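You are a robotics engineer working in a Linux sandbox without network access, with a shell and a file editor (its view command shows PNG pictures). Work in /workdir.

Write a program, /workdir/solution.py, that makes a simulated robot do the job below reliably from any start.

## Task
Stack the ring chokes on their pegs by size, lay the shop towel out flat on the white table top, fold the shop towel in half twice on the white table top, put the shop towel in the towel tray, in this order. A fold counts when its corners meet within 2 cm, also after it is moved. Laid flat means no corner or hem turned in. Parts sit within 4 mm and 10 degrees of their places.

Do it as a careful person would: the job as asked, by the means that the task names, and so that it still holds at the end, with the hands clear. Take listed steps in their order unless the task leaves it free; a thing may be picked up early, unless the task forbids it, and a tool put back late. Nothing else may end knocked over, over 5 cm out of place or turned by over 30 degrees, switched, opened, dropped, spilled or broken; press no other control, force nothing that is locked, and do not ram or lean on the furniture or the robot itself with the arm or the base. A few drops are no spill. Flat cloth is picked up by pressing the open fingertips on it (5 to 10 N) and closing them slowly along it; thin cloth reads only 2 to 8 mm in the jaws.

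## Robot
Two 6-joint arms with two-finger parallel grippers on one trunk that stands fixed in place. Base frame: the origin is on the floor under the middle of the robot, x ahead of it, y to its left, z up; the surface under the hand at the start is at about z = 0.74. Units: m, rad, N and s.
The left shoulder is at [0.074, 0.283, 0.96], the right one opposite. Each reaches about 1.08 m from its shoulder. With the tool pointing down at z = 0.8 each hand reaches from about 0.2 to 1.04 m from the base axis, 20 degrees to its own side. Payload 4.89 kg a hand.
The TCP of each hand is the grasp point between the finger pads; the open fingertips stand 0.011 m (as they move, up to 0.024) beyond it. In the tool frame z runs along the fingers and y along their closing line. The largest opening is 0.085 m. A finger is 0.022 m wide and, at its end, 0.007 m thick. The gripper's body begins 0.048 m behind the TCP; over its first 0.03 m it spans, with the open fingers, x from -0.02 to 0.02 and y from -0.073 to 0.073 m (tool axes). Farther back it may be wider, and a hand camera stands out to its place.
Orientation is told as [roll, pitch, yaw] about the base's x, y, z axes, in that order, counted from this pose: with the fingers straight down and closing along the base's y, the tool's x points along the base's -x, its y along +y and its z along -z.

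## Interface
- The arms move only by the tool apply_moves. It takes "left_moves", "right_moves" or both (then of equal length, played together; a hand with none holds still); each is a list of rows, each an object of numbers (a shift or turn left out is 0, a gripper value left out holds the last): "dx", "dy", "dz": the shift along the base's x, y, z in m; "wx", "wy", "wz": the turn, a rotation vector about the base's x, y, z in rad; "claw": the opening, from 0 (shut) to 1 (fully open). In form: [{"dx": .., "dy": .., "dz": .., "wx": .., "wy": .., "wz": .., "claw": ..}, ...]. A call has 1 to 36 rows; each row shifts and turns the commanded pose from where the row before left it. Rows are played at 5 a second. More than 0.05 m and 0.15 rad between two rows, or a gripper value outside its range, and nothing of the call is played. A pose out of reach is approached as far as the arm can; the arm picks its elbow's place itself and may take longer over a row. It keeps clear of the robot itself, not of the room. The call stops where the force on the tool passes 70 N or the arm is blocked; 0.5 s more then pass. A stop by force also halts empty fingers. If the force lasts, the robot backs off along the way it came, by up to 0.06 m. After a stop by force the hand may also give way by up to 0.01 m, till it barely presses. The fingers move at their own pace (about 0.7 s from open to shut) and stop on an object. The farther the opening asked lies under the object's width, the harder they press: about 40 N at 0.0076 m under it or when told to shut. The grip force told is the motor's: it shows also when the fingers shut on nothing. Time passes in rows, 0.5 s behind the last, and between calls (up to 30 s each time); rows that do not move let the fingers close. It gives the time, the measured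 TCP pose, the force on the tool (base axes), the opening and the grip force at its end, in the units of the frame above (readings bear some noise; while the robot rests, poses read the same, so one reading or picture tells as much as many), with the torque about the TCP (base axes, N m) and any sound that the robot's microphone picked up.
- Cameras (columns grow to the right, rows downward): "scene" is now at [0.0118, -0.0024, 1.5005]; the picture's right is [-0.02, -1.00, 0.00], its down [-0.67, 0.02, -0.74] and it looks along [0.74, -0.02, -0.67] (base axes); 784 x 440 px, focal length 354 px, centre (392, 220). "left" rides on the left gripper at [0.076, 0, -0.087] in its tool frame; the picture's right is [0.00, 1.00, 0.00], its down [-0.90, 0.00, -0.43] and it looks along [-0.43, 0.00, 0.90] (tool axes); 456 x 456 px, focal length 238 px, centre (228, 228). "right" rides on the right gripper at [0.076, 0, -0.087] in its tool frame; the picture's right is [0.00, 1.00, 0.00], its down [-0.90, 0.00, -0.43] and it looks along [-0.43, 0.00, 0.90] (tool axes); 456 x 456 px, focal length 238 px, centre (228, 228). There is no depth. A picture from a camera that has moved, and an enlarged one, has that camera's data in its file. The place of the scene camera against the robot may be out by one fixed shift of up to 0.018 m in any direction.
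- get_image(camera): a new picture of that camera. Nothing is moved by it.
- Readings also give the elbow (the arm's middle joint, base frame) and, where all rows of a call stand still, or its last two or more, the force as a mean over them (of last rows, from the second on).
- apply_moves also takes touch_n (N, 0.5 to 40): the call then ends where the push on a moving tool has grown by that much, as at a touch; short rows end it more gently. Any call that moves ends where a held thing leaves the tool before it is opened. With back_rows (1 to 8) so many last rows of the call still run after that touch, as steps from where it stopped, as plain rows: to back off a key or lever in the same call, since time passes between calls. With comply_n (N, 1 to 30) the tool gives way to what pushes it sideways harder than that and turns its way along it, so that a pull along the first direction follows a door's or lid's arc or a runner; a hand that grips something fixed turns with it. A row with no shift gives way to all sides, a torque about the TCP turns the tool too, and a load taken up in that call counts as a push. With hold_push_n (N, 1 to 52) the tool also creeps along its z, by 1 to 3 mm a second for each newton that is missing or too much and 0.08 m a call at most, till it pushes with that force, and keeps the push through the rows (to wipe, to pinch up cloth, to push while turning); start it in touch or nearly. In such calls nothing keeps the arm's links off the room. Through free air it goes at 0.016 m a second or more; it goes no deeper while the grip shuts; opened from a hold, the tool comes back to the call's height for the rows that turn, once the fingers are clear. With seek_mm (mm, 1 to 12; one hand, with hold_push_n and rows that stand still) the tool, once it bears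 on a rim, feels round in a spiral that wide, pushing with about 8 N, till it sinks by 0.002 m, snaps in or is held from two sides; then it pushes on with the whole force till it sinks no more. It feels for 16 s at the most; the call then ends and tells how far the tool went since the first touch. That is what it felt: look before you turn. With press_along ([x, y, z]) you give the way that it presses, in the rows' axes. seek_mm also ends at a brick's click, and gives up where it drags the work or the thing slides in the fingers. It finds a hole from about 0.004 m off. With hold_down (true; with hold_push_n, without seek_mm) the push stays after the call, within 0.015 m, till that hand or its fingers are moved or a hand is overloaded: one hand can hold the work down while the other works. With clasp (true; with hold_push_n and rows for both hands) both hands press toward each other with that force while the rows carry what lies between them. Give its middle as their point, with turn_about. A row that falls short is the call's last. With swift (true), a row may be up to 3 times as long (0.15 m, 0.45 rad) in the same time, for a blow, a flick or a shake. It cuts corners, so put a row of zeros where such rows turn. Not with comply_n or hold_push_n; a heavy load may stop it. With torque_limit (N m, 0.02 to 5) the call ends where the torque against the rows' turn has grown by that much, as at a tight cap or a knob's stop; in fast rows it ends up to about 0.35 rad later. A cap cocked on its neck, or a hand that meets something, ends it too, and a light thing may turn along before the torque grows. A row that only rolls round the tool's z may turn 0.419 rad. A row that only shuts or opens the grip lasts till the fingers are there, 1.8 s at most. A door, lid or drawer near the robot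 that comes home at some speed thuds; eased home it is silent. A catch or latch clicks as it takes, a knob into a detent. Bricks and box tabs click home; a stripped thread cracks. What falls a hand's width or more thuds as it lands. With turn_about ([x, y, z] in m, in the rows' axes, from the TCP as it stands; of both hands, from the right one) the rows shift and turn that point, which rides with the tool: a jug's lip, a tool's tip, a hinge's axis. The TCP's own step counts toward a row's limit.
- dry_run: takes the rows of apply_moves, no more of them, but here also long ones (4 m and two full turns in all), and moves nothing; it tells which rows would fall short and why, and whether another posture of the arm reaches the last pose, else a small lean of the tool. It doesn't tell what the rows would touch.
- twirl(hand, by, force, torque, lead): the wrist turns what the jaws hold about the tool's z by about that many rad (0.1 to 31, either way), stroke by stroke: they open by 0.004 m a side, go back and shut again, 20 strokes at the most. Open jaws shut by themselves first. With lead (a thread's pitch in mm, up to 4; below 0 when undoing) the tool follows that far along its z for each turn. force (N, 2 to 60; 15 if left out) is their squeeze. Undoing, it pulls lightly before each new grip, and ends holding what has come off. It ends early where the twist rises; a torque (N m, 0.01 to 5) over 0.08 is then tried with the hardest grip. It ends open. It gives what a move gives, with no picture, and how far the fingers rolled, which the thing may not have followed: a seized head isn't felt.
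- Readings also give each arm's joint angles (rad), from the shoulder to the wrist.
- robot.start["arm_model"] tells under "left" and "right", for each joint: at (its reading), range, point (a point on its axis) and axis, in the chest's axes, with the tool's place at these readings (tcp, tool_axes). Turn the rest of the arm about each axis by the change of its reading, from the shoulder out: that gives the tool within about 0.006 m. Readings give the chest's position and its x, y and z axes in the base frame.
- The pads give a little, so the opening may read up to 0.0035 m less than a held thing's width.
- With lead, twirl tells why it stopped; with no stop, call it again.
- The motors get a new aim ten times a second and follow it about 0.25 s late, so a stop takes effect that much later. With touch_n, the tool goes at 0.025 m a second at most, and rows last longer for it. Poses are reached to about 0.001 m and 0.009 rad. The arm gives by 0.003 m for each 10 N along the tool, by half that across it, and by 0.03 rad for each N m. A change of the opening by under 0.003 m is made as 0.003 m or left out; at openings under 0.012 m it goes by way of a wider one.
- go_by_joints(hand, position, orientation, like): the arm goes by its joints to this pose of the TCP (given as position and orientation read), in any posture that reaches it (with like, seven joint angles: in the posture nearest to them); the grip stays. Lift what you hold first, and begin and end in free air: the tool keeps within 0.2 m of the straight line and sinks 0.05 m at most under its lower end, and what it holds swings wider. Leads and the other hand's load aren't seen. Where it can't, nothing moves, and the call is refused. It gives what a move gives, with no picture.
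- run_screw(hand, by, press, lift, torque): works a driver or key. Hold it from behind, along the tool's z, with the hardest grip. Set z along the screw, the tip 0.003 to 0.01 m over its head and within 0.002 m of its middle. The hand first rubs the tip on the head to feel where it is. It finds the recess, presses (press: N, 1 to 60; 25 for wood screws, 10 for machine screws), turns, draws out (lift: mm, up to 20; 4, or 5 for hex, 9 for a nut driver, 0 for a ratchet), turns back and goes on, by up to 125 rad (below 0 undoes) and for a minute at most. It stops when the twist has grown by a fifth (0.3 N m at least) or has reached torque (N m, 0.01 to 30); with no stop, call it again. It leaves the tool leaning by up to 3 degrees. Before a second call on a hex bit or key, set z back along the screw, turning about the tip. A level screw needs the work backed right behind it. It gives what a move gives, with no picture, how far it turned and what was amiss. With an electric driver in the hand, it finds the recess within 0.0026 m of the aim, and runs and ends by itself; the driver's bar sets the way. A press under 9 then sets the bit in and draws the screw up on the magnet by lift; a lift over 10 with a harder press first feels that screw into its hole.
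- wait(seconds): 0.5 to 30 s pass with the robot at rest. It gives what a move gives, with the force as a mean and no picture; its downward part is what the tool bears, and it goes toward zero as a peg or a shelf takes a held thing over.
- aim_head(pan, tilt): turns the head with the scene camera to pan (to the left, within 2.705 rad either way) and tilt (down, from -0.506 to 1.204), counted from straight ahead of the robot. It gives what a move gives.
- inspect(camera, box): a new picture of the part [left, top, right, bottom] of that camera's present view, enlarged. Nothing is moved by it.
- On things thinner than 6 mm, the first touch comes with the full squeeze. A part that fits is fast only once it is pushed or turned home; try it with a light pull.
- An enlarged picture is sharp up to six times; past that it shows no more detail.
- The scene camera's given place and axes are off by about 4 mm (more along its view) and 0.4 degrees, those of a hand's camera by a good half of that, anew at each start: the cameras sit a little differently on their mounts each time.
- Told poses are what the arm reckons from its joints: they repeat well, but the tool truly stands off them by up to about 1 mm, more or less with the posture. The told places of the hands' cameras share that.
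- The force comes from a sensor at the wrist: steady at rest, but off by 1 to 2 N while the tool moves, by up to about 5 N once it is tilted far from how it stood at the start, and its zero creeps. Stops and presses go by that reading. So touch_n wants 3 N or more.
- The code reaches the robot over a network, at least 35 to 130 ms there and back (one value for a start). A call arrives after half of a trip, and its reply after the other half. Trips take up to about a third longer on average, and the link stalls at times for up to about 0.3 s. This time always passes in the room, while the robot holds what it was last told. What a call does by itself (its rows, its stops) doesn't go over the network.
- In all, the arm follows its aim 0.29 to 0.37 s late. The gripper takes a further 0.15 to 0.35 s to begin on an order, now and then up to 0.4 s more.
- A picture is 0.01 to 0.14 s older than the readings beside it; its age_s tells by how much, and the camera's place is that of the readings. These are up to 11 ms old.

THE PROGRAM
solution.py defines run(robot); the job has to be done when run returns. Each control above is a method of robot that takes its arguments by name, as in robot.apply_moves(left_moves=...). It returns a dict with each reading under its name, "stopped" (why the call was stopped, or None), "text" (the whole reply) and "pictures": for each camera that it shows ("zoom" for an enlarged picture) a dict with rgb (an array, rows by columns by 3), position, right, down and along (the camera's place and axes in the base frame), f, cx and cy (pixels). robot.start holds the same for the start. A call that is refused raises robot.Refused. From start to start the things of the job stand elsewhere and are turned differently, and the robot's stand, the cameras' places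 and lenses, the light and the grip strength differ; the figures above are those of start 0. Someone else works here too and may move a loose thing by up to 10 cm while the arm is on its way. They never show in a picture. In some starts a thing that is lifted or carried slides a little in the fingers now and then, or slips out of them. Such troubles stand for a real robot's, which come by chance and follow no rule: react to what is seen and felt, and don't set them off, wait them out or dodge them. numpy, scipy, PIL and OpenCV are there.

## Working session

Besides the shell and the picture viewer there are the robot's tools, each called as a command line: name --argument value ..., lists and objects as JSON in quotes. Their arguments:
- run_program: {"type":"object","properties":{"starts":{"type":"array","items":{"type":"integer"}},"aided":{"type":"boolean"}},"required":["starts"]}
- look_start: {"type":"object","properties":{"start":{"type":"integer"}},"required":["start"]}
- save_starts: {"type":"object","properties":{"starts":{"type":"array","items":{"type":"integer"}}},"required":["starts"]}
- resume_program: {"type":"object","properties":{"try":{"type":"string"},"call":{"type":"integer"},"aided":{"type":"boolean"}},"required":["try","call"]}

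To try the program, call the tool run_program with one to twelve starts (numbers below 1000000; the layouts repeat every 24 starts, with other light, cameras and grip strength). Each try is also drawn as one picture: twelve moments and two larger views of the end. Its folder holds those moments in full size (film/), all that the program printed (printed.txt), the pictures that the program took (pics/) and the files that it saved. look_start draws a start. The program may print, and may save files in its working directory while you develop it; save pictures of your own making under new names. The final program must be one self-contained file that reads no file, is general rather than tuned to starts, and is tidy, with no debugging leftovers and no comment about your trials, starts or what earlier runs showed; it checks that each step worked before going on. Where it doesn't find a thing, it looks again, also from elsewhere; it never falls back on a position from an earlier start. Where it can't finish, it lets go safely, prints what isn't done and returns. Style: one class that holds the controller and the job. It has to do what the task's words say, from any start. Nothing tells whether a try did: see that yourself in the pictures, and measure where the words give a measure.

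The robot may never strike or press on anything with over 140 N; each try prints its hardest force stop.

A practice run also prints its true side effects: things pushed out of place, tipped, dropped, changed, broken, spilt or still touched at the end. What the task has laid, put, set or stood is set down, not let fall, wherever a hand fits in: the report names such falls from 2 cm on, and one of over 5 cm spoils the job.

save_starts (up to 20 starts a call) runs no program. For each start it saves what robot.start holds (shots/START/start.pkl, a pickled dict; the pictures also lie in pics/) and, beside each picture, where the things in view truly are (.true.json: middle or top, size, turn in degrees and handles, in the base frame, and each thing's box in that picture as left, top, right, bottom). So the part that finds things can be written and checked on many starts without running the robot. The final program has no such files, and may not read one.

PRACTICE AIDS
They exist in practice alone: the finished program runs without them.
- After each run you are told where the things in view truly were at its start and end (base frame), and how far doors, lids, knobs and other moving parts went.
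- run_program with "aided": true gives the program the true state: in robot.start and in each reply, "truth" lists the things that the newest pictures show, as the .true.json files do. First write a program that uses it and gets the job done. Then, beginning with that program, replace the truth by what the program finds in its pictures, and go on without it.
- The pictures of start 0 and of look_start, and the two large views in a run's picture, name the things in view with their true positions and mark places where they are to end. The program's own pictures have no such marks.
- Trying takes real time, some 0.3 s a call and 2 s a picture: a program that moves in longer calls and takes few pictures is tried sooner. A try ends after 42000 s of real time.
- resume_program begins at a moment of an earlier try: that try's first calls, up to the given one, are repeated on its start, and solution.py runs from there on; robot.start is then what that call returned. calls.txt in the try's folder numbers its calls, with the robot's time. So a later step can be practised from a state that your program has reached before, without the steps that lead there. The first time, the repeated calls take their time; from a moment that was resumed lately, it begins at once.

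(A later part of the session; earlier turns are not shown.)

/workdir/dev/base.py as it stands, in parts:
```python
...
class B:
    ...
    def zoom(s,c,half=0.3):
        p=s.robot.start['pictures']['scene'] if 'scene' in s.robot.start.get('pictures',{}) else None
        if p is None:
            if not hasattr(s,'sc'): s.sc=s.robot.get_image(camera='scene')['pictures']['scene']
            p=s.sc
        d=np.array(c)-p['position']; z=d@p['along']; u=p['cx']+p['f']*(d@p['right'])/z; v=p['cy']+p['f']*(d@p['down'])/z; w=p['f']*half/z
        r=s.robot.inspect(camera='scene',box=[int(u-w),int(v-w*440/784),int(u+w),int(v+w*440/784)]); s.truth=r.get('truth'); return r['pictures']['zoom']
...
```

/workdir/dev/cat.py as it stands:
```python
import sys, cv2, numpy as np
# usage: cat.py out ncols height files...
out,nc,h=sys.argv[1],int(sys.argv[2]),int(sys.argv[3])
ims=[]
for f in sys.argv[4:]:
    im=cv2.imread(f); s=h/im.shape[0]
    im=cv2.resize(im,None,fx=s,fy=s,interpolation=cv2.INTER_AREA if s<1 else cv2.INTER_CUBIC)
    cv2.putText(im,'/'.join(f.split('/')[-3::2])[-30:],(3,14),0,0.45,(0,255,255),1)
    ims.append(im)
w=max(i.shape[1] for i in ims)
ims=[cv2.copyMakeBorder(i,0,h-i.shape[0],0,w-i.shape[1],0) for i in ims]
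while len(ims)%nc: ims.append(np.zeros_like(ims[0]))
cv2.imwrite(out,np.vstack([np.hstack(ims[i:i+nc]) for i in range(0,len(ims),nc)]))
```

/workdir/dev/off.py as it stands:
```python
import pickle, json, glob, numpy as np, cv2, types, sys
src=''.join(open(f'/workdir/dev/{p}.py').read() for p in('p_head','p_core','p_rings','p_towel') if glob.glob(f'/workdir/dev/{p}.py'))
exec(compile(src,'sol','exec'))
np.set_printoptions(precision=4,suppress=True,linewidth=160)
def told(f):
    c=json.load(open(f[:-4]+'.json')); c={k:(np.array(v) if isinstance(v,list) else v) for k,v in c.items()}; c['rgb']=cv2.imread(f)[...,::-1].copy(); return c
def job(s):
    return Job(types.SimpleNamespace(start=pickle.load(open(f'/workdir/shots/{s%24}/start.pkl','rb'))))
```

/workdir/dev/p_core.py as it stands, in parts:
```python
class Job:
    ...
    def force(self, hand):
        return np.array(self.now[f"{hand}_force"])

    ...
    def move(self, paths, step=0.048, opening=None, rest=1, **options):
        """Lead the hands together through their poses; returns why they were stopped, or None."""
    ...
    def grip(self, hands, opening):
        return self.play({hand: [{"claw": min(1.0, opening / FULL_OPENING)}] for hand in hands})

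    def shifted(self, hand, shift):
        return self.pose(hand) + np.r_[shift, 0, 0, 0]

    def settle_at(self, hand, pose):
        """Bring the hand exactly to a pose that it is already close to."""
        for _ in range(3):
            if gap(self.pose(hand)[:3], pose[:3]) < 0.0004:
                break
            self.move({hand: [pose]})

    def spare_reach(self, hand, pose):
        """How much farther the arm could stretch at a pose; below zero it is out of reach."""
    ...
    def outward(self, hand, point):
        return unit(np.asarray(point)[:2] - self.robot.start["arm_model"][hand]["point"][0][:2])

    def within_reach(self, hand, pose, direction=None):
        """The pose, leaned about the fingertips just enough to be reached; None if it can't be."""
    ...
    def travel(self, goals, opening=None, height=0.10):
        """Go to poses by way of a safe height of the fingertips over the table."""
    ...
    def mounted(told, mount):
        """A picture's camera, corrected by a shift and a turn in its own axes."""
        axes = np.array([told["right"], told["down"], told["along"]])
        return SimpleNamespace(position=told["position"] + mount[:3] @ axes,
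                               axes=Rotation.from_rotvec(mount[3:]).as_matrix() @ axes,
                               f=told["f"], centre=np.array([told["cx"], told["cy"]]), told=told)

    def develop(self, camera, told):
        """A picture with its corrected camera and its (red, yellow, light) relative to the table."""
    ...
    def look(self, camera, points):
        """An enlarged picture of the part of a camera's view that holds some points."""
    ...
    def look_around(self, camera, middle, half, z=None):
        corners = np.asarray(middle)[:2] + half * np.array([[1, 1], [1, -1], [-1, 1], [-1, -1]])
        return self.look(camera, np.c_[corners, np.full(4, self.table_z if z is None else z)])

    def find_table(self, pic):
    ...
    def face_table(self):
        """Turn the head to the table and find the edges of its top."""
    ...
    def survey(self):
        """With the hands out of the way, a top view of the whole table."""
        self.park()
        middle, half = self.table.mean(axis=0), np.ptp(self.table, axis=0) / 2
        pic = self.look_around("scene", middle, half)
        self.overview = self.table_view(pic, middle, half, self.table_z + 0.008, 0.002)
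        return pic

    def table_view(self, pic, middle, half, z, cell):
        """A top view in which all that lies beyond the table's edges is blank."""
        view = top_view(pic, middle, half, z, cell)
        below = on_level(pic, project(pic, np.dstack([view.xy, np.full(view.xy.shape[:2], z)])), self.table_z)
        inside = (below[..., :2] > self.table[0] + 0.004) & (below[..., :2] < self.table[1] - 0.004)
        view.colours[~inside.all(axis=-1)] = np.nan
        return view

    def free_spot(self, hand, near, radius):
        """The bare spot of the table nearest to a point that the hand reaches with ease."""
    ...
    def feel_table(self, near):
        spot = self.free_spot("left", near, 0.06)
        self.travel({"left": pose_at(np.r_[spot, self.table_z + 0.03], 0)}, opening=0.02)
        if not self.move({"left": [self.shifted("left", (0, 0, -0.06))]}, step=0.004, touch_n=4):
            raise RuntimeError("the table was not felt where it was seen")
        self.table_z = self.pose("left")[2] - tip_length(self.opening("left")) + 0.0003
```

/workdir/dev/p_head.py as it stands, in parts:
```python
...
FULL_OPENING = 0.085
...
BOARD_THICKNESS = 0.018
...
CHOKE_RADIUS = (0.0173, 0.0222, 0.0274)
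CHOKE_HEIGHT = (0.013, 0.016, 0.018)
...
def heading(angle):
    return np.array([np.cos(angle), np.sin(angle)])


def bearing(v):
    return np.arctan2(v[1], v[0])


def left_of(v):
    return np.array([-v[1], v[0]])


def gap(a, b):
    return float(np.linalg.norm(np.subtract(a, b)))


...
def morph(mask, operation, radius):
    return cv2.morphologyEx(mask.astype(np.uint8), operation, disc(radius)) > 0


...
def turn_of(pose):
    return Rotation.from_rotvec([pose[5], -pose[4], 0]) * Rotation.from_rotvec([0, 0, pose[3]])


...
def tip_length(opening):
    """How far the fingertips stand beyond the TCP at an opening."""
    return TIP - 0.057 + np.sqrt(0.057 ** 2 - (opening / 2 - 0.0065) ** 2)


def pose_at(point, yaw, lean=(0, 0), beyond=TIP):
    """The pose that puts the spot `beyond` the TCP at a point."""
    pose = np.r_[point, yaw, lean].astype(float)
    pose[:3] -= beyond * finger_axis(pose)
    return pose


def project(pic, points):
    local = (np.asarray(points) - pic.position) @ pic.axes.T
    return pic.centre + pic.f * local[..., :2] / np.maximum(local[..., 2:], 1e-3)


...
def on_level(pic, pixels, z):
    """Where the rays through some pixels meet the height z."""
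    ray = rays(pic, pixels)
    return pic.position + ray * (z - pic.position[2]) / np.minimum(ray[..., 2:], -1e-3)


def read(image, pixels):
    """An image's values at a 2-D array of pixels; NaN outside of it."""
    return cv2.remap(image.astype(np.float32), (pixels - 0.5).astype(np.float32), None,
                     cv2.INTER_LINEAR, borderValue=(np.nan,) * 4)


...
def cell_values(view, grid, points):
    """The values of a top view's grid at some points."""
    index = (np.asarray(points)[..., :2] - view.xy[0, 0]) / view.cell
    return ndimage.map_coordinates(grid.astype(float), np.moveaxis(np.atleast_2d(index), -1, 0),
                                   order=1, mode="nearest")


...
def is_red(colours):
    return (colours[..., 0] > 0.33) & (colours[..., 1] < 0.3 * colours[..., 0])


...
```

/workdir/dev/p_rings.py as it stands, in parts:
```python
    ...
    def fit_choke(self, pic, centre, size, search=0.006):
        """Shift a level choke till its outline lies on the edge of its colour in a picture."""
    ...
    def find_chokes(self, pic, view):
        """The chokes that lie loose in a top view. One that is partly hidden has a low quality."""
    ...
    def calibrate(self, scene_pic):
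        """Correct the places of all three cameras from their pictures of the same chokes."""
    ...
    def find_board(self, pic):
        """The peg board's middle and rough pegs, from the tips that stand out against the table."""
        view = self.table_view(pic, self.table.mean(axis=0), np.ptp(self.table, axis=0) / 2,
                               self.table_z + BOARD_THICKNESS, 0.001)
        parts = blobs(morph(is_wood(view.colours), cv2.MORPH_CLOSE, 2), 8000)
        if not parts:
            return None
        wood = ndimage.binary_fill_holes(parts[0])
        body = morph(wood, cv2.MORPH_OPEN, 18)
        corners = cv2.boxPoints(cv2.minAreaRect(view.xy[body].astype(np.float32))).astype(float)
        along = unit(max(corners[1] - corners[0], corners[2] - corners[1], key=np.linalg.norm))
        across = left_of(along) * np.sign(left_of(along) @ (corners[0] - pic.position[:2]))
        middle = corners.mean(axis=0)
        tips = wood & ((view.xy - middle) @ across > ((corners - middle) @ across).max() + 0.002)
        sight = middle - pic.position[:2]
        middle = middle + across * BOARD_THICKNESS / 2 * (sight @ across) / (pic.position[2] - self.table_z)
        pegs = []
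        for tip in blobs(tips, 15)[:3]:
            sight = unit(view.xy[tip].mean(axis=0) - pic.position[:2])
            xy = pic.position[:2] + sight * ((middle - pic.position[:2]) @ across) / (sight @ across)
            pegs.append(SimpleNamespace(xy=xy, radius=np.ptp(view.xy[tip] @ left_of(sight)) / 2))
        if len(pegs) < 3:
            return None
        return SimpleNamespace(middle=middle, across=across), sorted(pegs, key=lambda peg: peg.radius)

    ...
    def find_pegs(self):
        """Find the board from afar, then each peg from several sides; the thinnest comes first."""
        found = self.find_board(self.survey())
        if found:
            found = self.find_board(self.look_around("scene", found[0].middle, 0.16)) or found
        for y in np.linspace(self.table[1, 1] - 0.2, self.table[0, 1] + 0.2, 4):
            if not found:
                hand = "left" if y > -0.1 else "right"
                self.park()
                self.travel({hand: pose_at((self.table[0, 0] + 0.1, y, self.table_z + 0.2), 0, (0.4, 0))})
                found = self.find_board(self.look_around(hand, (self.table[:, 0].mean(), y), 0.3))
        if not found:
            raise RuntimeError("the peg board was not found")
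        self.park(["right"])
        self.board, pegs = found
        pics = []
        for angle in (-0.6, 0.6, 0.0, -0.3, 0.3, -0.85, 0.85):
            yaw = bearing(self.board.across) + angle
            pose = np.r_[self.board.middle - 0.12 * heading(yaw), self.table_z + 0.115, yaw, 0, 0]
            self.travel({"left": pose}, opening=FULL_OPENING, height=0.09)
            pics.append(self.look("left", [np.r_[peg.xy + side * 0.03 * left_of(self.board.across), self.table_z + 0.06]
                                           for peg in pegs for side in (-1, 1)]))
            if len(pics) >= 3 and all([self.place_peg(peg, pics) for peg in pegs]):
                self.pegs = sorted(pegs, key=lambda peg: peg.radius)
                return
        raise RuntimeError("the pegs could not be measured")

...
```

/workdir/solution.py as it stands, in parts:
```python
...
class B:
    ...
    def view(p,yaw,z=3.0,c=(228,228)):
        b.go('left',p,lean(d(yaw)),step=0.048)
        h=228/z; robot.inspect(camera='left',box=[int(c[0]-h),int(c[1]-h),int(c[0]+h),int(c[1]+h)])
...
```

```bash
cd /workdir && python3 - <<'E'
s=open('dev/p_rings.py').read()
a=s.index("        pics = []\n        for angle in (-0.6"); b=s.index("            if len(pics) >= 3")
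s=s[:a]+'''        pics = []
        for angle in (0.6, 0.0, -0.6, -0.3, 0.3, 0.8, -0.8):
            yaw = bearing(self.board.across) + angle
            pose = np.r_[self.board.middle - 0.075 * heading(yaw), self.table_z + 0.14, yaw, 0.6 * heading(yaw)]
            self.travel({"left": pose}, opening=FULL_OPENING)
            pics.append(self.look("left", [np.r_[peg.xy + side * 0.03 * left_of(self.board.across), self.table_z + 0.06]
                                           for peg in pegs for side in (-1, 1)]))
'''+s[b:]
s=s.replace("""        return SimpleNamespace(middle=middle, across=across), sorted(pegs, key=lambda peg: peg.radius)""",
"""        half = np.abs((corners - middle) @ np.transpose([across, left_of(across)])).mean(axis=0)
        return SimpleNamespace(middle=middle, across=across, half=half), sorted(pegs, key=lambda peg: peg.radius)""")
s=s.replace("SimpleNamespace(xy=xy, radius=np.ptp(view.xy[tip] @ left_of(sight)) / 2))","SimpleNamespace(xy=xy, radius=np.ptp(view.xy[tip] @ left_of(sight)) / 2, count=0))")
s+='''    # ---------------------------------------------------------------- stacking

    def room_for_fingers(self, choke, yaw, others, from_cloth):
        """The least gap between the hand, open around a choke, and what stands near it."""
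        def spots(widths, depths):
            return np.array([choke.centre[:2] + side * width * left_of(heading(yaw)) + depth * heading(yaw)
                             for side in (-1, 1) for width in widths for depth in depths])

        tips = spots(CHOKE_RADIUS[choke.size] + np.array([0.002, 0.009, 0.017]), (-0.011, 0, 0.011))
        body = np.vstack([spots((0, 0.035, 0.073), (-0.02, 0.02)), spots((0.02,), (-0.06, -0.09))])
        over_board = (tips - self.board.middle) @ np.transpose([self.board.across, left_of(self.board.across)])
        gaps = [(np.abs(over_board) - self.board.half).max(axis=1).min(),
                cell_values(self.overview, from_cloth, tips).min()]
        gaps += [np.linalg.norm(tips - other.centre[:2], axis=1).min() - CHOKE_RADIUS[other.size] for other in others]
        gaps += [np.linalg.norm(body - peg.xy, axis=1).min() - (CHOKE_RADIUS[size] if peg.count else peg.radius)
                 for size, peg in enumerate(self.pegs)]
        return min(gaps)

    def grasp_pose(self, centre, size, yaw):
        """The pose whose pads shut on a choke's middle, leaned about the closing line if it is far."""
        beyond = tip_length(2 * CHOKE_RADIUS[size]) - CHOKE_HEIGHT[size] / 2 + 0.0015
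        away = heading(yaw) * np.sign(heading(yaw) @ self.outward("left", centre))
        for angle in np.arange(0, 0.8, 0.04):
            pose = pose_at(centre, yaw, angle * away, beyond - 0.011 * np.tan(angle))
            if self.spare_reach("left", pose + (0, 0, 0.03, 0, 0, 0)) > 0.002:
                return pose
        return None

    def plan_grasp(self, choke, others):
        """The best way to take a choke, with the room that it leaves the fingers."""
        cloth = morph(is_red(self.overview.colours), cv2.MORPH_OPEN, 1)
        cloth = morph(cloth, cv2.MORPH_CLOSE, 8) if cloth.sum() > 500 else cloth & False
        from_cloth = ndimage.distance_transform_edt(~cloth) * self.overview.cell - 0.006
        plans = []
        for yaw in np.radians(np.arange(-120, 121, 10)):
            pose = self.grasp_pose(choke.centre, choke.size, yaw)
            if pose is not None:
                room = self.room_for_fingers(choke, yaw, others, from_cloth)
                cost = 0.02 * np.hypot(*pose[4:]) + 0.0005 * abs(yaw - np.pi / 2) - min(room, 0.012)
                plans.append(SimpleNamespace(choke=choke, pose=pose, room=room, cost=cost))
        return min(plans, key=lambda plan: plan.cost, default=None)

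    def pick_choke(self, plan):
        """Look at a choke from close by and take it; returns its middle in the hand's axes, or None."""
        size, centre = plan.choke.size, plan.choke.centre
        width = 2 * CHOKE_RADIUS[size]
        self.travel({"left": self.within_reach("left", plan.pose + (0, 0, 0.085, 0, 0, 0))},
                    opening=width + np.clip(2 * plan.room + 0.004, 0.008, 0.016), height=0.085)
        seen = self.fit_choke(self.look_around("left", centre, 0.05), centre, size, search=0.008)
        print("  hover", np.round((seen.centre - centre) * 1000, 1), round(seen.quality, 2), self.vs_truth(seen.centre))  # DEV
        if seen.quality < 0.35:
            return None
        pose = plan.pose + np.r_[seen.centre - centre, 0, 0, 0]
        self.move({"left": [pose + (0, 0, 0.028, 0, 0, 0)]})
        self.settle_at("left", pose + (0, 0, 0.028, 0, 0, 0))
        self.move({"left": [pose]}, step=0.005, touch_n=5)
        if self.pose("left")[2] > pose[2] + 0.003:
            print("  blocked", self.pose("left") - pose)  # DEV
            return None
        self.grip(["left"], 0)
        pose = self.pose("left")
        print("  width", self.opening("left"), self.now["left_grasp_force"], np.round((pose - plan.pose)[:3] * 1000, 1))  # DEV
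        if abs(self.opening("left") - width) > 0.004:
            self.grip(["left"], width + 0.012)
            return None
        return turn_of(pose).inv().apply(seen.centre - pose[:3]) * (1, 0, 1)

    def holds_choke(self, size):
        return abs(self.opening("left") - 2 * CHOKE_RADIUS[size]) < 0.005

    @staticmethod
    def carrying(grasp, held, centre, yaw):
        """The pose with another yaw that has a held choke level at some place."""
        pose = np.r_[centre, yaw, Rotation.from_rotvec([0, 0, yaw - grasp[3]]).apply(np.r_[grasp[4:], 0])[:2]]
        pose[:3] -= turn_of(pose).apply(held)
        return pose

    def set_choke_down(self, size, grasp, held):
        """Put a held choke on a free spot of the table, to be taken anew."""
        spot = self.free_spot("left", self.board.middle - 0.16 * self.board.across, 0.06)
        self.travel({"left": self.carrying(grasp, held, np.r_[spot, self.table_z + 0.04], grasp[3])})
        self.move({"left": [self.shifted("left", (0, 0, -0.05))]}, step=0.005, touch_n=4)
        self.grip(["left"], 2 * CHOKE_RADIUS[size] + 0.014)

    def thread_choke(self, size, over, held):
        """Lower a held choke from over its peg onto the stack; tells whether it came to rest there."""
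        peg, height = self.pegs[size], CHOKE_HEIGHT[size]
        drop = -turn_of(over).apply(held)[2] + height / 2
        board = self.table_z + BOARD_THICKNESS
        for _ in range(8):
            goal = self.pose("left")
            goal[2] = board + peg.count * height + drop - 0.004
            self.move({"left": [goal]}, step=0.005, touch_n=4, rest=2)
            layers = (self.pose("left")[2] - drop - board) / height
            print("  thread", round(layers, 2), self.force("left"), np.round((self.pose("left") - over)[:2] * 1000, 1))  # DEV
            if not self.holds_choke(size):
                return False
            if layers < peg.count + 0.25:
                return True
            push = self.force("left")[:2] - self.idle_force[:2]
            self.move({"left": [self.shifted("left", np.r_[0.0012 * push / max(np.hypot(*push), 1.0), 0.001])]})
        return False

    def stack_choke(self, plan):
        """Take one choke to its peg; tells whether it is on."""
        size, peg = plan.choke.size, self.pegs[plan.choke.size]
        held = self.pick_choke(plan)
        if held is None:
            return False
        grasp = self.pose("left")
        clear = max(other.top for other in self.pegs) + CHOKE_HEIGHT[size] / 2 + 0.008
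        yaws = bearing(self.board.across) + np.array([-1, 1]) * np.pi / 2
        yaw = min(yaws, key=lambda yaw: abs(yaw - grasp[3]))
        before = np.r_[peg.xy - 0.11 * self.board.across, clear]
        self.travel({"left": self.carrying(grasp, held, before, yaw)}, height=0.08)
        if not self.holds_choke(size):
            print("  LOST")  # DEV
            return False
        pose = self.pose("left")
        centre = pose[:3] + turn_of(pose).apply(held)
        seen = self.fit_choke(self.look_around("left", centre, 0.04, centre[2]), centre, size)
        slid = turn_of(pose).inv().apply(seen.centre - centre)
        print("  in hand", np.round(slid * 1000, 1), round(seen.quality, 2), self.vs_truth(centre))  # DEV
        over = self.carrying(grasp, held, np.r_[peg.xy, clear], yaw)
        if self.spare_reach("left", over) < 0 or np.hypot(*grasp[4:]) > 0.35:
            self.set_choke_down(size, grasp, held)
            return False
        self.move({"left": [over, over - (0, 0, clear - peg.top - CHOKE_HEIGHT[size] / 2 - 0.004, 0, 0, 0)]}, rest=2)
        self.settle_at("left", np.r_[over[:2], self.pose("left")[2], over[3:]])
        self.idle_force = self.force("left")
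        threaded = self.thread_choke(size, over, held)
        if threaded:
            self.grip(["left"], 2 * CHOKE_RADIUS[size] + 0.012)
            peg.count += 1
        self.move({"left": [np.r_[self.pose("left")[:2], over[2:]]]})
        if not threaded and self.holds_choke(size):
            self.set_choke_down(size, grasp, held)
        return threaded

    def stack_chokes(self):
        """Stack loose chokes till a look over the whole table shows no more."""
        for _ in range(10):
            chokes = self.find_chokes(self.survey(), self.overview)
            print("survey", [(c.size, round(c.quality, 2), self.vs_truth(c.centre)) for c in chokes])  # DEV
            if not chokes:
                return
            while chokes:
                plans = [self.plan_grasp(choke, [other for other in chokes if other is not choke])
                         for choke in chokes if choke.quality > 0.4]
                plan = min(filter(None, plans), key=lambda plan: plan.cost, default=None)
                if plan is None or plan.room < 0:
                    self.free_choke(chokes)
                    break
                chokes = [choke for choke in chokes if choke is not plan.choke]
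                print("choke", plan.choke.size, np.round(plan.pose, 3), round(plan.room, 3), self.now["t"])  # DEV
                if not self.stack_choke(plan):
                    break
        raise RuntimeError("not all ring chokes are on their pegs")

    def free_choke(self, chokes):
        raise RuntimeError("free_choke")

'''
open('dev/p_rings.py','w').write(s)
E
cat > dev/p_dev.py <<'E'

# DEV section
import builtins, time
_log = open('log.txt', 'w')
np.set_printoptions(precision=4, suppress=True, linewidth=200, legacy='1.25')
def print(*a): builtins.print(*a, file=_log, flush=True)
class Spy:
    def __init__(s, robot):
        s.r = robot; s.start = robot.start; s.truth = robot.start.get('truth'); s.Refused = robot.Refused; s.n = 0; s.pics = 0
    def __getattr__(s, k):
        f = getattr(s.r, k)
        def g(**a):
            r = f(**a); s.n += 1
            if r.get('truth') is not None and k in ('inspect', 'get_image'): s.truth = r['truth']
            if k == 'apply_moves':
                for l in r['text'].split('\n'):
                    if 'out of reach' in l or 'sound' in l or 'clear' in l or 'blocked' in l or 'left the tool' in l: print('   !', s.n, l[:200])
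            return r
        return g
def vs_truth(self, p):
    T = [t for t in self.robot.truth or [] if 'choke' in t['name']]
    if not T: return ''
    t = min(T, key=lambda t: gap(t['centre'], p))
    return f"{t['name'][0]}{np.round((p - t['centre']) * 1000, 1)} tilt {t['tilt']}"
Job.vs_truth = vs_truth
E
cat > dev/m_rings.py <<'E'
def run(robot):
    T = time.time()
    job = Job(Spy(robot))
    try:
        job.face_table()
        pic = job.survey()
        job.feel_table(np.array([0.72, 0.15])); print('table', job.table.ravel(), job.table_z)
        job.calibrate(job.survey()); print({k: np.round(v * 1000, 1) for k, v in job.mount.items()}, job.now['t'], time.time() - T)
        job.table = job.find_table(job.develop('scene', job.scene)); print(job.table.ravel())
        job.find_pegs(); print(job.board, job.pegs, job.now['t'], time.time() - T)
        job.stack_chokes()
    except RuntimeError as e:
        print('ERR', e); builtins.print('ERR', e)
    print('end', job.now['t'], time.time() - T, job.robot.n)
E
cat > dev/mk.sh <<'E'
#!/bin/bash
# mk.sh main.py : dev build with logging
cd /workdir/dev; cat p_head.py p_core.py p_rings.py $(ls p_towel.py p_main.py 2>/dev/null) p_dev.py "$@" > ../solution.py; python3 -m py_compile ../solution.py
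E
chmod +x dev/mk.sh; dev/mk.sh m_rings.py; cat > dev/t4.py <<'E'
from off import *
j=job(0)
for z in (.78,.82,.85,.87):
    print(z,[round(j.spare_reach('left',np.r_[.923,y,z,1.57,0,0]),3) for y in (.18,.239,.309)])
E
python3 dev/t4.py
```

```text
0.78 [np.float64(0.026), np.float64(0.04), np.float64(0.052)]
0.82 [np.float64(0.022), np.float64(0.036), np.float64(0.047)]
0.85 [np.float64(0.017), np.float64(0.031), np.float64(0.043)]
0.87 [np.float64(0.014), np.float64(0.028), np.float64(0.039)]
```

run_program --starts '[4,9,18,11]' --aided true

```text
start 4: the program ran to its end; ended at 68 s after 37 calls; force stops 0; side effects: none; picture: runs/008_start4/film.png
truly, at the start (base frame, m): large ring choke middle [0.645, 0.464, 0.749], turned -91.0 degrees; large ring choke middle [0.804, 0.404, 0.749], turned 80.0 degrees; large ring choke middle [0.718, 0.059, 0.749], turned -81.0 degrees; medium ring choke middle [0.73, 0.287, 0.748], turned -63.0 degrees; medium ring choke middle [0.845, 0.065, 0.748], turned -87.0 degrees; medium ring choke middle [1.008, 0.353, 0.748], turned 151.0 degrees; small ring choke middle [0.792, 0.152, 0.746], turned -79.0 degrees; small ring choke middle [0.828, 0.323, 0.746], turned 46.0 degrees; small ring choke middle [0.776, 0.222, 0.746], turned -97.0 degrees; shop towel middle [0.836, -0.093, 0.746], its own corners [[0.644, -0.02, 0.741], [0.707, -0.248, 0.741], [1.028, -0.18, 0.741], [0.975, 0.033, 0.741]], 46% lying open; white table top top [0.89, -0.13, 0.74], turned -90.0 degrees; towel tray top [0.795, -0.535, 0.744], turned -90.0 degrees; towel tray middle [0.795, -0.535, 0.757], turned -90.0 degrees
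truly, at the end (base frame, m): large ring choke middle [0.645, 0.464, 0.749], turned -91.0 degrees; large ring choke middle [0.804, 0.404, 0.749], turned 80.0 degrees; large ring choke middle [0.718, 0.059, 0.749], turned -81.0 degrees; medium ring choke middle [0.73, 0.287, 0.748], turned -63.0 degrees; medium ring choke middle [0.845, 0.065, 0.748], turned -87.0 degrees; medium ring choke middle [1.008, 0.353, 0.748], turned 151.0 degrees; small ring choke middle [0.792, 0.152, 0.746], turned -79.0 degrees; small ring choke middle [0.828, 0.323, 0.746], turned 46.0 degrees; small ring choke middle [0.776, 0.222, 0.746], turned -97.0 degrees; shop towel middle [0.836, -0.093, 0.746], its own corners [[0.644, -0.02, 0.741], [0.707, -0.248, 0.741], [1.028, -0.18, 0.741], [0.975, 0.033, 0.741]], 46% lying open; white table top top [0.89, -0.13, 0.74], turned -90.0 degrees; towel tray top [0.795, -0.535, 0.744], turned -90.0 degrees; towel tray middle [0.795, -0.535, 0.757], turned -90.0 degrees
ERR the pegs could not be measured

start 9: the program ran to its end; ended at 72 s after 37 calls; force stops 0; side effects: none; picture: runs/008_start9/film.png
truly, at the start (base frame, m): large ring choke middle [0.674, 0.416, 0.749], turned -27.0 degrees; large ring choke middle [0.78, 0.309, 0.749], turned 155.0 degrees; large ring choke middle [0.864, 0.106, 0.749], turned -104.0 degrees; medium ring choke middle [0.7, 0.319, 0.748], turned -95.0 degrees; medium ring choke middle [0.779, 0.178, 0.748], turned -88.0 degrees; medium ring choke middle [0.944, 0.416, 0.748], turned -73.0 degrees; small ring choke middle [0.665, 0.049, 0.746], turned 4.0 degrees; small ring choke middle [0.771, 0.377, 0.746], turned -180.0 degrees; small ring choke middle [0.856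, 0.253, 0.746], turned -158.0 degrees; shop towel middle [0.821, -0.153, 0.746], its own corners [[0.628, -0.082, 0.741], [0.694, -0.309, 0.741], [1.013, -0.237, 0.741], [0.958, -0.026, 0.741]], 46% lying open; white table top top [0.89, -0.13, 0.74], turned -90.0 degrees; towel tray top [0.795, -0.535, 0.744], turned -90.0 degrees; towel tray middle [0.795, -0.535, 0.757], turned -90.0 degrees
truly, at the end (base frame, m): large ring choke middle [0.674, 0.416, 0.749], turned -27.0 degrees; large ring choke middle [0.78, 0.309, 0.749], turned 155.0 degrees; large ring choke middle [0.864, 0.106, 0.749], turned -104.0 degrees; medium ring choke middle [0.7, 0.319, 0.748], turned -95.0 degrees; medium ring choke middle [0.779, 0.178, 0.748], turned -88.0 degrees; medium ring choke middle [0.944, 0.416, 0.748], turned -73.0 degrees; small ring choke middle [0.665, 0.049, 0.746], turned 4.0 degrees; small ring choke middle [0.771, 0.377, 0.746], turned -180.0 degrees; small ring choke middle [0.856, 0.253, 0.746], turned -158.0 degrees; shop towel middle [0.821, -0.153, 0.746], its own corners [[0.628, -0.082, 0.741], [0.694, -0.309, 0.741], [1.013, -0.237, 0.741], [0.958, -0.026, 0.741]], 46% lying open; white table top top [0.89, -0.13, 0.74], turned -90.0 degrees; towel tray top [0.795, -0.535, 0.744], turned -90.0 degrees; towel tray middle [0.795, -0.535, 0.757], turned -90.0 degrees
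ERR the pegs could not be measured

start 18: the program ran to its end; ended at 71 s after 37 calls; force stops 0; side effects: none; picture: runs/008_start18/film.png
truly, at the start (base frame, m): large ring choke middle [0.746, 0.45, 0.749], turned -136.0 degrees; large ring choke middle [0.657, 0.201, 0.749], turned 10.0 degrees; large ring choke middle [0.842, 0.153, 0.749], turned 131.0 degrees; medium ring choke middle [0.642, 0.297, 0.748], turned -137.0 degrees; medium ring choke middle [0.824, 0.065, 0.748], turned 116.0 degrees; medium ring choke middle [0.733, 0.228, 0.748], turned -178.0 degrees; small ring choke middle [0.651, 0.132, 0.746], turned -169.0 degrees; small ring choke middle [0.721, 0.297, 0.746], turned -65.0 degrees; small ring choke middle [0.83, 0.306, 0.746], turned -179.0 degrees; shop towel middle [0.862, -0.11, 0.746], its own corners [[0.669, -0.04, 0.741], [0.735, -0.266, 0.741], [1.055, -0.192, 0.741], [0.998, 0.017, 0.741]], 46% lying open; white table top top [0.89, -0.13, 0.74], turned -90.0 degrees; towel tray top [0.795, -0.535, 0.744], turned -90.0 degrees; towel tray middle [0.795, -0.535, 0.757], turned -90.0 degrees
truly, at the end (base frame, m): large ring choke middle [0.746, 0.45, 0.749], turned -136.0 degrees; large ring choke middle [0.657, 0.201, 0.749], turned 10.0 degrees; large ring choke middle [0.842, 0.153, 0.749], turned 131.0 degrees; medium ring choke middle [0.642, 0.297, 0.748], turned -137.0 degrees; medium ring choke middle [0.824, 0.065, 0.748], turned 116.0 degrees; medium ring choke middle [0.733, 0.228, 0.748], turned -178.0 degrees; small ring choke middle [0.651, 0.132, 0.746], turned -169.0 degrees; small ring choke middle [0.721, 0.297, 0.746], turned -65.0 degrees; small ring choke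 middle [0.83, 0.306, 0.746], turned -179.0 degrees; shop towel middle [0.862, -0.11, 0.746], its own corners [[0.669, -0.04, 0.741], [0.735, -0.266, 0.741], [1.055, -0.192, 0.741], [0.998, 0.017, 0.741]], 46% lying open; white table top top [0.89, -0.13, 0.74], turned -90.0 degrees; towel tray top [0.795, -0.535, 0.744], turned -90.0 degrees; towel tray middle [0.795, -0.535, 0.757], turned -90.0 degrees
ERR the pegs could not be measured

start 11: the program ran to its end; ended at 353 s after 236 calls; force stops 0; side effects: none; picture: runs/008_start11/film.png
truly, at the start (base frame, m): large ring choke middle [0.645, 0.315, 0.749], turned 82.0 degrees; large ring choke middle [0.726, 0.244, 0.749], turned -90.0 degrees; large ring choke middle [0.881, 0.039, 0.749], turned -122.0 degrees; medium ring choke middle [0.639, 0.233, 0.748], turned -55.0 degrees; medium ring choke middle [0.814, 0.126, 0.748], turned -91.0 degrees; medium ring choke middle [0.967, 0.39, 0.748], turned -122.0 degrees; small ring choke middle [0.74, 0.101, 0.746], turned 152.0 degrees; small ring choke middle [0.783, 0.318, 0.746], turned -99.0 degrees; small ring choke middle [0.788, 0.252, 0.746], turned -77.0 degrees; shop towel middle [0.862, -0.175, 0.746], its own corners [[0.673, -0.093, 0.741], [0.726, -0.323, 0.741], [1.05, -0.268, 0.741], [1.005, -0.057, 0.741]], 45% lying open; white table top top [0.89, -0.13, 0.74], turned -90.0 degrees; towel tray top [0.795, -0.535, 0.744], turned -90.0 degrees
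truly, at the end (base frame, m): large ring choke middle [0.92, 0.31, 0.767], turned 83.0 degrees; large ring choke middle [0.92, 0.309, 0.802], turned -54.0 degrees; large ring choke middle [0.92, 0.309, 0.784], turned -126.0 degrees; medium ring choke middle [0.92, 0.239, 0.781], turned -55.0 degrees; medium ring choke middle [0.919, 0.239, 0.766], turned -90.0 degrees; medium ring choke middle [0.919, 0.239, 0.797], turned -131.0 degrees; small ring choke middle [0.919, 0.179, 0.777], turned 162.0 degrees; small ring choke middle [0.92, 0.179, 0.764], turned -90.0 degrees; small ring choke middle [0.92, 0.179, 0.789], turned -78.0 degrees; shop towel middle [0.862, -0.175, 0.746], its own corners [[0.673, -0.093, 0.741], [0.726, -0.323, 0.741], [1.05, -0.268, 0.741], [1.005, -0.057, 0.741]], 45% lying open; white table top top [0.89, -0.13, 0.74], turned -90.0 degrees; towel tray top [0.795, -0.535, 0.744], turned -90.0 degrees; towel tray middle [0.795, -0.535, 0.757], turned -90.0 degrees
```

```bash
cd /workdir && cat runs/008_start11/log.txt; for s in 4 9 18; do cat runs/008_start$s/log.txt; done; python3 dev/cat.py dev/v.png 7 230 $(for s in 4 9 18; do ls runs/008_start$s/pics/*zoom.png | tail -7; done)
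```

```text
table [ 0.588 -0.772  1.18   0.512] 0.7407075576196627
{'left': array([ 3.1, -1.7,  1.2, -0.1,  2.3,  3. ]), 'right': array([-1.5,  0.3, -2.6, -0.8,  3.5, 10.8]), 'scene': array([ 2.7, -2.2,  1.6, -3.8,  4.7,  4.7])} 44.5 116.73483109474182
[ 0.596 -0.772  1.192  0.516]
namespace(middle=array([0.9227, 0.2445]), across=array([ 1., -0.]), half=array([0.051 , 0.1005])) [namespace(xy=array([0.9181, 0.1797]), radius=0.003875, count=0, top=0.7984042468731619), namespace(xy=array([0.9194, 0.2401]), radius=0.0058125, count=0, top=0.8097270036281897), namespace(xy=array([0.9195, 0.3102]), radius=0.00925, count=0, top=0.8149523677413908)] 58.5 157.1844573020935
survey [(2, 1.0, 'l[-0.7  0.4  0.7] tilt 0'), (2, 0.98, 'l[0.4 0.8 0.7] tilt 0'), (2, 1.0, 'l[-0.2  0.6  0.7] tilt 0'), (1, 0.94, 'm[1.1 2.3 0.7] tilt 0'), (1, 0.98, 'm[0.3 0.6 0.7] tilt 0'), (1, 0.94, 'm[-0.7 -0.3  0.7] tilt 0'), (0, 0.98, 's[0.6 0.3 1.2] tilt 0'), (0, 1.0, 's[-0.   0.8  1.2] tilt 0'), (0, 1.0, 's[-0.  -0.2  1.2] tilt 0')]
choke 2 [ 0.644  0.315  0.762  1.571 -0.    -0.   ] 0.043 61.8
  hover [-0.4  0.5  0. ] 1.0 l[-1.1  0.9  0.7] tilt 0
  width 0.0545 37.5 [-0.   0.3  0.1]
  in hand [0.2 1.8 0. ] 0.83 l[ 0.1 -0.1  0.3] tilt 0
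  thread -0.02 [-0.1 -0.2  1.1] [ 0.2 -0. ]
choke 2 [ 0.881  0.04   0.762  1.571 -0.    -0.   ] 0.057 89.0
  hover [-1.5 -0.3  0. ] 1.0 l[-1.6  0.3  0.7] tilt 0
  width 0.0536 37.1 [-1.8 -0.2  0.6]
   ! 56 stopped in row 5 (left hand): the held thing left the tool; the commanded pose is now the measured one
  LOST
survey [(2, 0.96, 'l[0.5 0.9 0.7] tilt 0'), (2, 0.96, 'l[0.5 0.9 0.7] tilt 0'), (1, 0.96, 'm[1.3 2.2 0.7] tilt 0'), (1, 0.98, 'm[0.5 0.7 0.7] tilt 0'), (1, 0.98, 'm[-0.7 -0.3  0.7] tilt 0'), (0, 0.98, 's[0.7 0.4 1.2] tilt 0'), (0, 1.0, 's[0.  0.7 1.2] tilt 0'), (0, 1.0, 's[0.2 0.  1.2] tilt 0')]
choke 2 [ 0.87   0.061  0.762  1.571 -0.    -0.   ] 0.034 102.7
  hover [-1.8 -0.3  0. ] 1.0 l[-1.2  0.6  0.7] tilt 0
  width 0.054 37.0 [-1.8 -0.1  0.7]
  in hand [-0.   1.8  0. ] 0.85 l[-0.1  0.6  1. ] tilt 0
  thread 1.02 [ 0.9 -0.2  1. ] [-0.2  0.2]
choke 1 [ 0.814  0.127  0.764  1.571 -0.    -0.   ] 0.018 129.7
  hover [-1.7 -0.4  0. ] 1.0 m[-1.3  0.3  0.7] tilt 0
  width 0.0424 37.4 [-2.1 -0.1 -0.1]
  in hand [ 0.   1.7 -0. ] 0.75 m[0.4 0.3 0.5] tilt 0
  thread -0.02 [ 0.5 -0.1  0.5] [-0.  -0.3]
choke 1 [ 0.638  0.233  0.764  1.571 -0.    -0.   ] 0.022 154.2
  hover [-0.6  0.3  0. ] 1.0 m[-1.3 -0.1  0.7] tilt 0
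  width 0.0424 38.1 [-0.5  0.2  0.3]
  in hand [-0.2  1.9 -0. ] 0.77 m[0.6 1.  1.1] tilt 0
  thread 0.98 [ 0.4 -0.3  0.4] [ 0.4 -0.1]
choke 0 [ 0.783  0.319  0.765  1.571 -0.    -0.   ] 0.037 178.6
  hover [-0.9 -0.3  0. ] 1.0 s[-0.9  0.5  1.2] tilt 0
  width 0.034 37.5 [-0.9 -0.7 -0.4]
  in hand [-0.1  1.8 -0. ] 0.85 s[-0.2  0.9  0.7] tilt 0
  thread 3.25 [ 1.5 -0.8  0.1] [ 0.1 -0.4]
  thread 3.21 [1.2 0.5 0. ] [ 0.8 -0.5]
  thread 0.0 [0.3 0.4 1.4] [ 1.4 -0.5]
choke 0 [ 0.74   0.101  0.765  1.571 -0.    -0.   ] 0.097 207.1
  hover [-1.1  0.   0. ] 1.0 s[-0.9  0.   1.2] tilt 0
  width 0.034 37.8 [-1.2 -0.3  0.4]
  in hand [-0.1  1.8 -0. ] 0.83 s[-0.   0.5  1.1] tilt 0
  thread 3.21 [ 0.9  0.  -0.1] [ 0.7 -0.3]
  thread 3.17 [ 0.8  0.1 -0.3] [ 1.3 -0.7]
  thread 3.15 [-0.2 -0.5 -0.2] [ 2.  -0.8]
  thread 3.3 [0.3 0.1 0.3] [ 1.6 -2.7]
  thread 3.34 [ 0.6 -0.1  0.3] [ 1.6 -3.7]
  thread 3.34 [ 0.1 -0.4  1. ] [ 1.7 -3.7]
  thread 3.35 [ 0.3 -0.1  0.8] [ 1.4 -4.8]
  thread 3.32 [0.3 0.  1.2] [ 1.5 -5.9]
survey [(2, 0.96, 'l[0.4 0.9 0.7] tilt 0'), (1, 0.94, 'm[0.9 2.2 0.7] tilt 0'), (0, 0.98, 's[0.6 0.4 1.2] tilt 0'), (0, 0.98, 's[-0.3 -0.2  1.2] tilt 0')]
choke 0 [ 0.7    0.332  0.765  1.571 -0.    -0.   ] 0.049 251.5
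  hover [-0.8  0.5  0. ] 1.0 s[-1.   0.3  1.2] tilt 0
  width 0.0336 37.5 [-1.3  0.7 -0.4]
  in hand [0.1 2.1 0. ] 0.83 s[-0.2  0.8  0.6] tilt 0
  thread 3.21 [ 0.9  0.4 -0.1] [ 1. -0.]
  thread 0.97 [ 0.6 -0.3  1. ] [ 1.1 -0. ]
choke 1 [ 0.968  0.392  0.764  1.745  0.    -0.   ] 0.016 279.1
  hover [-1.6 -1.5  0. ] 1.0 m[-0.8  0.7  0.7] tilt 0
  width 0.0435 37.1 [-1.5 -2.2  0.1]
  in hand [ 0.1  1.5 -0. ] 0.85 m[-0.1 -0.1  0.5] tilt 0
  thread 1.95 [0.8 0.  1.2] [-0.2 -0.2]
choke 2 [0.726 0.245 0.762 0.873 0.    0.   ] 0.017 302.7
  hover [-0.8  0.5  0. ] 1.0 l[-0.4  1.4  0.7] tilt 0
  width 0.0536 37.5 [-0.5  0.4  0.4]
  in hand [-0.2  1.6 -0. ] 0.92 l[-0.3  0.7  1.5] tilt 0
  thread 1.98 [-0.2 -0.5  1.6] [ 0.7 -0.5]
choke 0 [ 0.789  0.252  0.765  1.571 -0.    -0.   ] 0.036 323.9
  hover [-1.5 -0.3  0. ] 1.0 s[-0.9  0.1  1.2] tilt 0
  width 0.0344 37.5 [-1.  -0.3 -0.1]
  in hand [ 0.2  1.6 -0. ] 1.0 s[0.4 0.7 0.2] tilt 0
  thread 3.21 [ 0.8 -0.4  0.2] [0.9 0.2]
  thread 2.75 [ 1.9 -0.8 -0.7] [1.2 0.1]
  thread 1.92 [ 0.6 -0.3  0.9] [ 1.7 -0.3]
survey []
end 352.7 1032.6221511363983 236
table [ 0.58  -0.768  1.16   0.504] 0.7406014938684679
{'left': array([-1.6,  1.1, -5.3,  3.8, -0.8,  5.1]), 'right': array([ 3. , -0.8,  1.5, -0.3,  0.7, 12. ]), 'scene': array([  1.8, -10.8,  -6.2,  -2.6,   2.6,   0.7])} 43.9 113.67881751060486
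[ 0.596 -0.78   1.188  0.516]
ERR the pegs could not be measured
end 68.0 179.41959047317505 37
table [ 0.58  -0.78   1.164  0.5  ] 0.7404075576196627
{'left': array([-3.8, -0.5,  2.9,  1. , -5.9,  1.1]), 'right': array([-0.4, -2.6, -1.1,  3.4, -4.7,  9.8]), 'scene': array([-5.4, -9.6,  1.4, -2.1,  3.3, -0.5])} 45.8 118.96168327331543
[ 0.596 -0.776  1.184  0.516]
ERR the pegs could not be measured
end 71.6 190.94748044013977 37
table [ 0.604 -0.776  1.192  0.504] 0.7405045036931744
{'left': array([ 0.3, -0. ,  1.5,  7.9,  0.6, -4.8]), 'right': array([ 0.9, -0.8,  0.4,  0.7,  1.6, -6.8]), 'scene': array([-4.4,  0.5, -2.2,  4.3,  1.1, -3.2])} 45.3 111.0885877609253
[ 0.596 -0.768  1.18   0.512]
ERR the pegs could not be measured
end 70.9 180.40854930877686 37
```

View /workdir/dev/v.png

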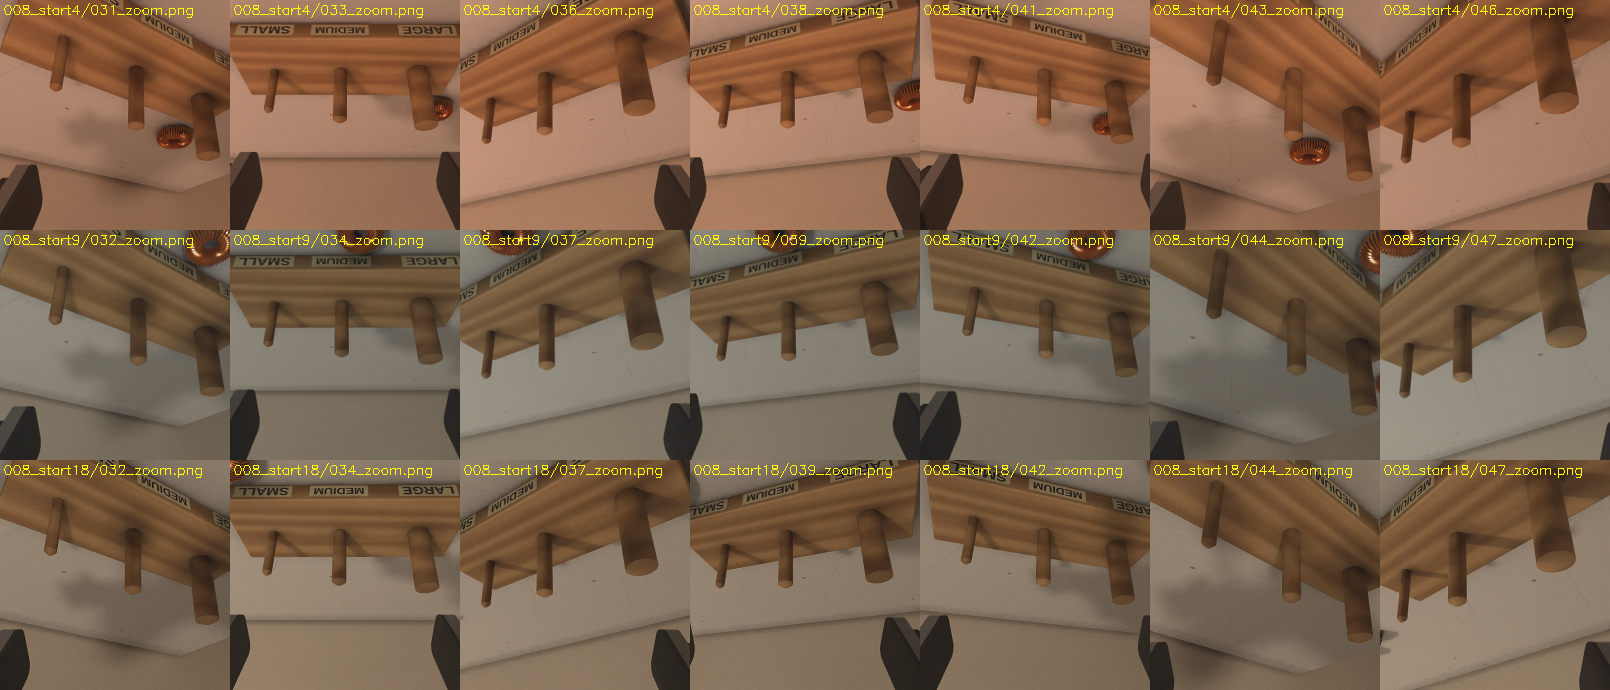

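```bash
cd /workdir && cat runs/008_start4/pics/031_zoom.json; cat > dev/t5.py <<'E'
from off import *
def truth(s):
    T=json.load(open(glob.glob(f'/workdir/shots/{s%24}/pics/*scene.true.json')[0]))['things']
    return [t for t in T if 'choke' in t['name']]
for s in (4,9,18,11):
    R=f'runs/008_start{s}'; j=job(s); j.table=np.array([[.6,-.77],[1.18,.51]])
    F=sorted(glob.glob(R+'/pics/*zoom.png')); TC=np.array([t['centre'] for t in truth(s)])
    TC[:,2]=[.74+{'s':.0065,'m':.008,'l':.009}[t['name'][0]] for t in truth(s)]
    for cam,ks in(('scene',[1]),('left',[2,3,4]),('right',[5,6])):
        S=[]
        for k in ks:
            t=told(F[k]); pic=j.develop(cam,t); v=j.table_view(pic,(.8,.25),.3,.748,.0015)
            for c in j.find_chokes(pic,v):
                i=np.linalg.norm(TC-c.centre,axis=1).argmin()
                if c.quality>.6: S.append((t,project(pic,c.centre),i,k,c.swell))
        def mis(x,ex):
            E=[]
            for t,p,i,k,_ in S:
                pic=j.mounted(t,x[:6]); 
                f0=354 if cam=='scene' else 238
                l=(p-pic.centre)/pic.f
                if ex: l=l*(1+x[6]+x[7]*(l@l))
                E.append(on_level(pic,pic.centre+pic.f*l,TC[i,2])[:2]-TC[i,:2])
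            return np.r_[np.ravel(E)*1000,x[:3]/.01*.3,x[3:6]/.01*.3,x[6:]*1]
        for ex in(0,1):
            r=optimize.least_squares(mis,np.zeros(8),args=(ex,),x_scale=.003)
            e=r.fun[:2*len(S)]
            print(s,cam,len(S),np.round(r.x*1000,1),'rms',e.std().round(2),'max',abs(e).max().round(2),'swell',np.mean([a[4] for a in S]).round(4))
E
python3 dev/t5.py
```

```text
{"position": [0.7668, 0.1393, 0.91], "right": [-0.5622, 0.827, 0.0038], "down": [0.4173, 0.2797, 0.8646], "along": [0.714, 0.4876, -0.5024], "f": 599.4, "cx": 274.6, "cy": 243.1, "age_s": 0.091}4 scene 9 [ -0.1 -10.9  -4.1  -1.2   0.5  -5.1   0.    0. ] rms 0.41 max 0.77 swell -0.0014
4 scene 9 [ -1.5 -11.5   0.3  -0.7  -0.9  -5.    4.9  -0.2] rms 0.41 max 0.79 swell -0.0014
4 left 18 [-1.8  1.  -4.7  3.6  1.1 -2.4  0.   0. ] rms 0.57 max 1.56 swell -0.0011
4 left 18 [-1.9  0.4 -6.6  5.7  0.4 -2.3 -7.9  1.6] rms 0.57 max 1.59 swell -0.0011
4 right 13 [ 4.  -1.4  2.3  0.   4.7  4.9  0.   0. ] rms 0.49 max 1.1 swell -0.0007
4 right 13 [ 5.  -0.8  1.4 -1.8  8.1  5.2 -4.3  7.8] rms 0.47 max 1.24 swell -0.0007
9 scene 9 [-4.  -9.2  1.  -1.9  3.8 -3.5  0.   0. ] rms 0.61 max 1.91 swell -0.0013
9 scene 9 [-5.6 -8.   7.7 -3.   2.5 -3.6  3.6 20.1] rms 0.59 max 1.86 swell -0.0013
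9 left 16 [-3.5 -2.2  2.8  7.  -2.9 -2.5  0.   0. ] rms 0.45 max 0.98 swell -0.0007
9 left 16 [ -3.4  -2.1  -0.9   7.   -2.5  -2.3 -10.9  -8.9] rms 0.44 max 0.92 swell -0.0007
9 right 14 [-1.2 -3.7 -0.1  5.9 -5.9  6.1  0.   0. ] rms 0.46 max 1.1 swell -0.0006
9 right 14 [ -1.7  -4.8  -6.4   9.7  -7.3   6.6 -24.2   7.4] rms 0.42 max 1.29 swell -0.0006
18 scene 9 [ 0.3 -2.3 -9.1  6.1  4.6  0.   0.   0. ] rms 0.32 max 0.64 swell -0.0003
18 scene 9 [-0.8 -2.5 -2.   6.3  3.5  0.   7.6 -1.3] rms 0.32 max 0.65 swell -0.0003
18 left 19 [ 0.5  1.2  0.1  5.1 -0.6 -0.3  0.   0. ] rms 0.4 max 0.98 swell -0.0007
18 left 19 [ 0.8  1.4  6.2  4.2  0.6 -0.2 22.3  8.9] rms 0.38 max 0.9 swell -0.0007
18 right 13 [-0.5 -1.2 -0.   2.5 -2.7 -3.9  0.   0. ] rms 0.7 max 1.64 swell -0.0009
18 right 13 [ 0.8  0.3  9.3 -2.5  1.5 -3.7 30.5  6.7] rms 0.67 max 1.68 swell -0.0009
11 scene 9 [-4.2 -2.6  2.7 -2.8 -1.7  4.7  0.   0. ] rms 0.31 max 0.64 swell -0.0004
11 scene 9 [ -3.9  -4.1   7.4  -1.5  -1.8   4.6   8.6 -32.7] rms 0.27 max 0.61 swell -0.0004
11 left 16 [ 1.9 -2.6  2.7  1.  -0.1 -2.1  0.   0. ] rms 0.39 max 0.85 swell -0.0004
11 left 16 [  2.4  -2.8  -1.6   2.1   1.7  -1.8 -13.   -9.6] rms 0.36 max 0.8 swell -0.0004
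11 right 12 [-0.2 -0.9 -1.8  0.8  7.6  8.3  0.   0. ] rms 0.55 max 1.18 swell -0.0008
11 right 12 [  0.9  -1.   -3.4   1.5  10.8   9.  -10.3  16. ] rms 0.5 max 1.01 swell -0.0008
```

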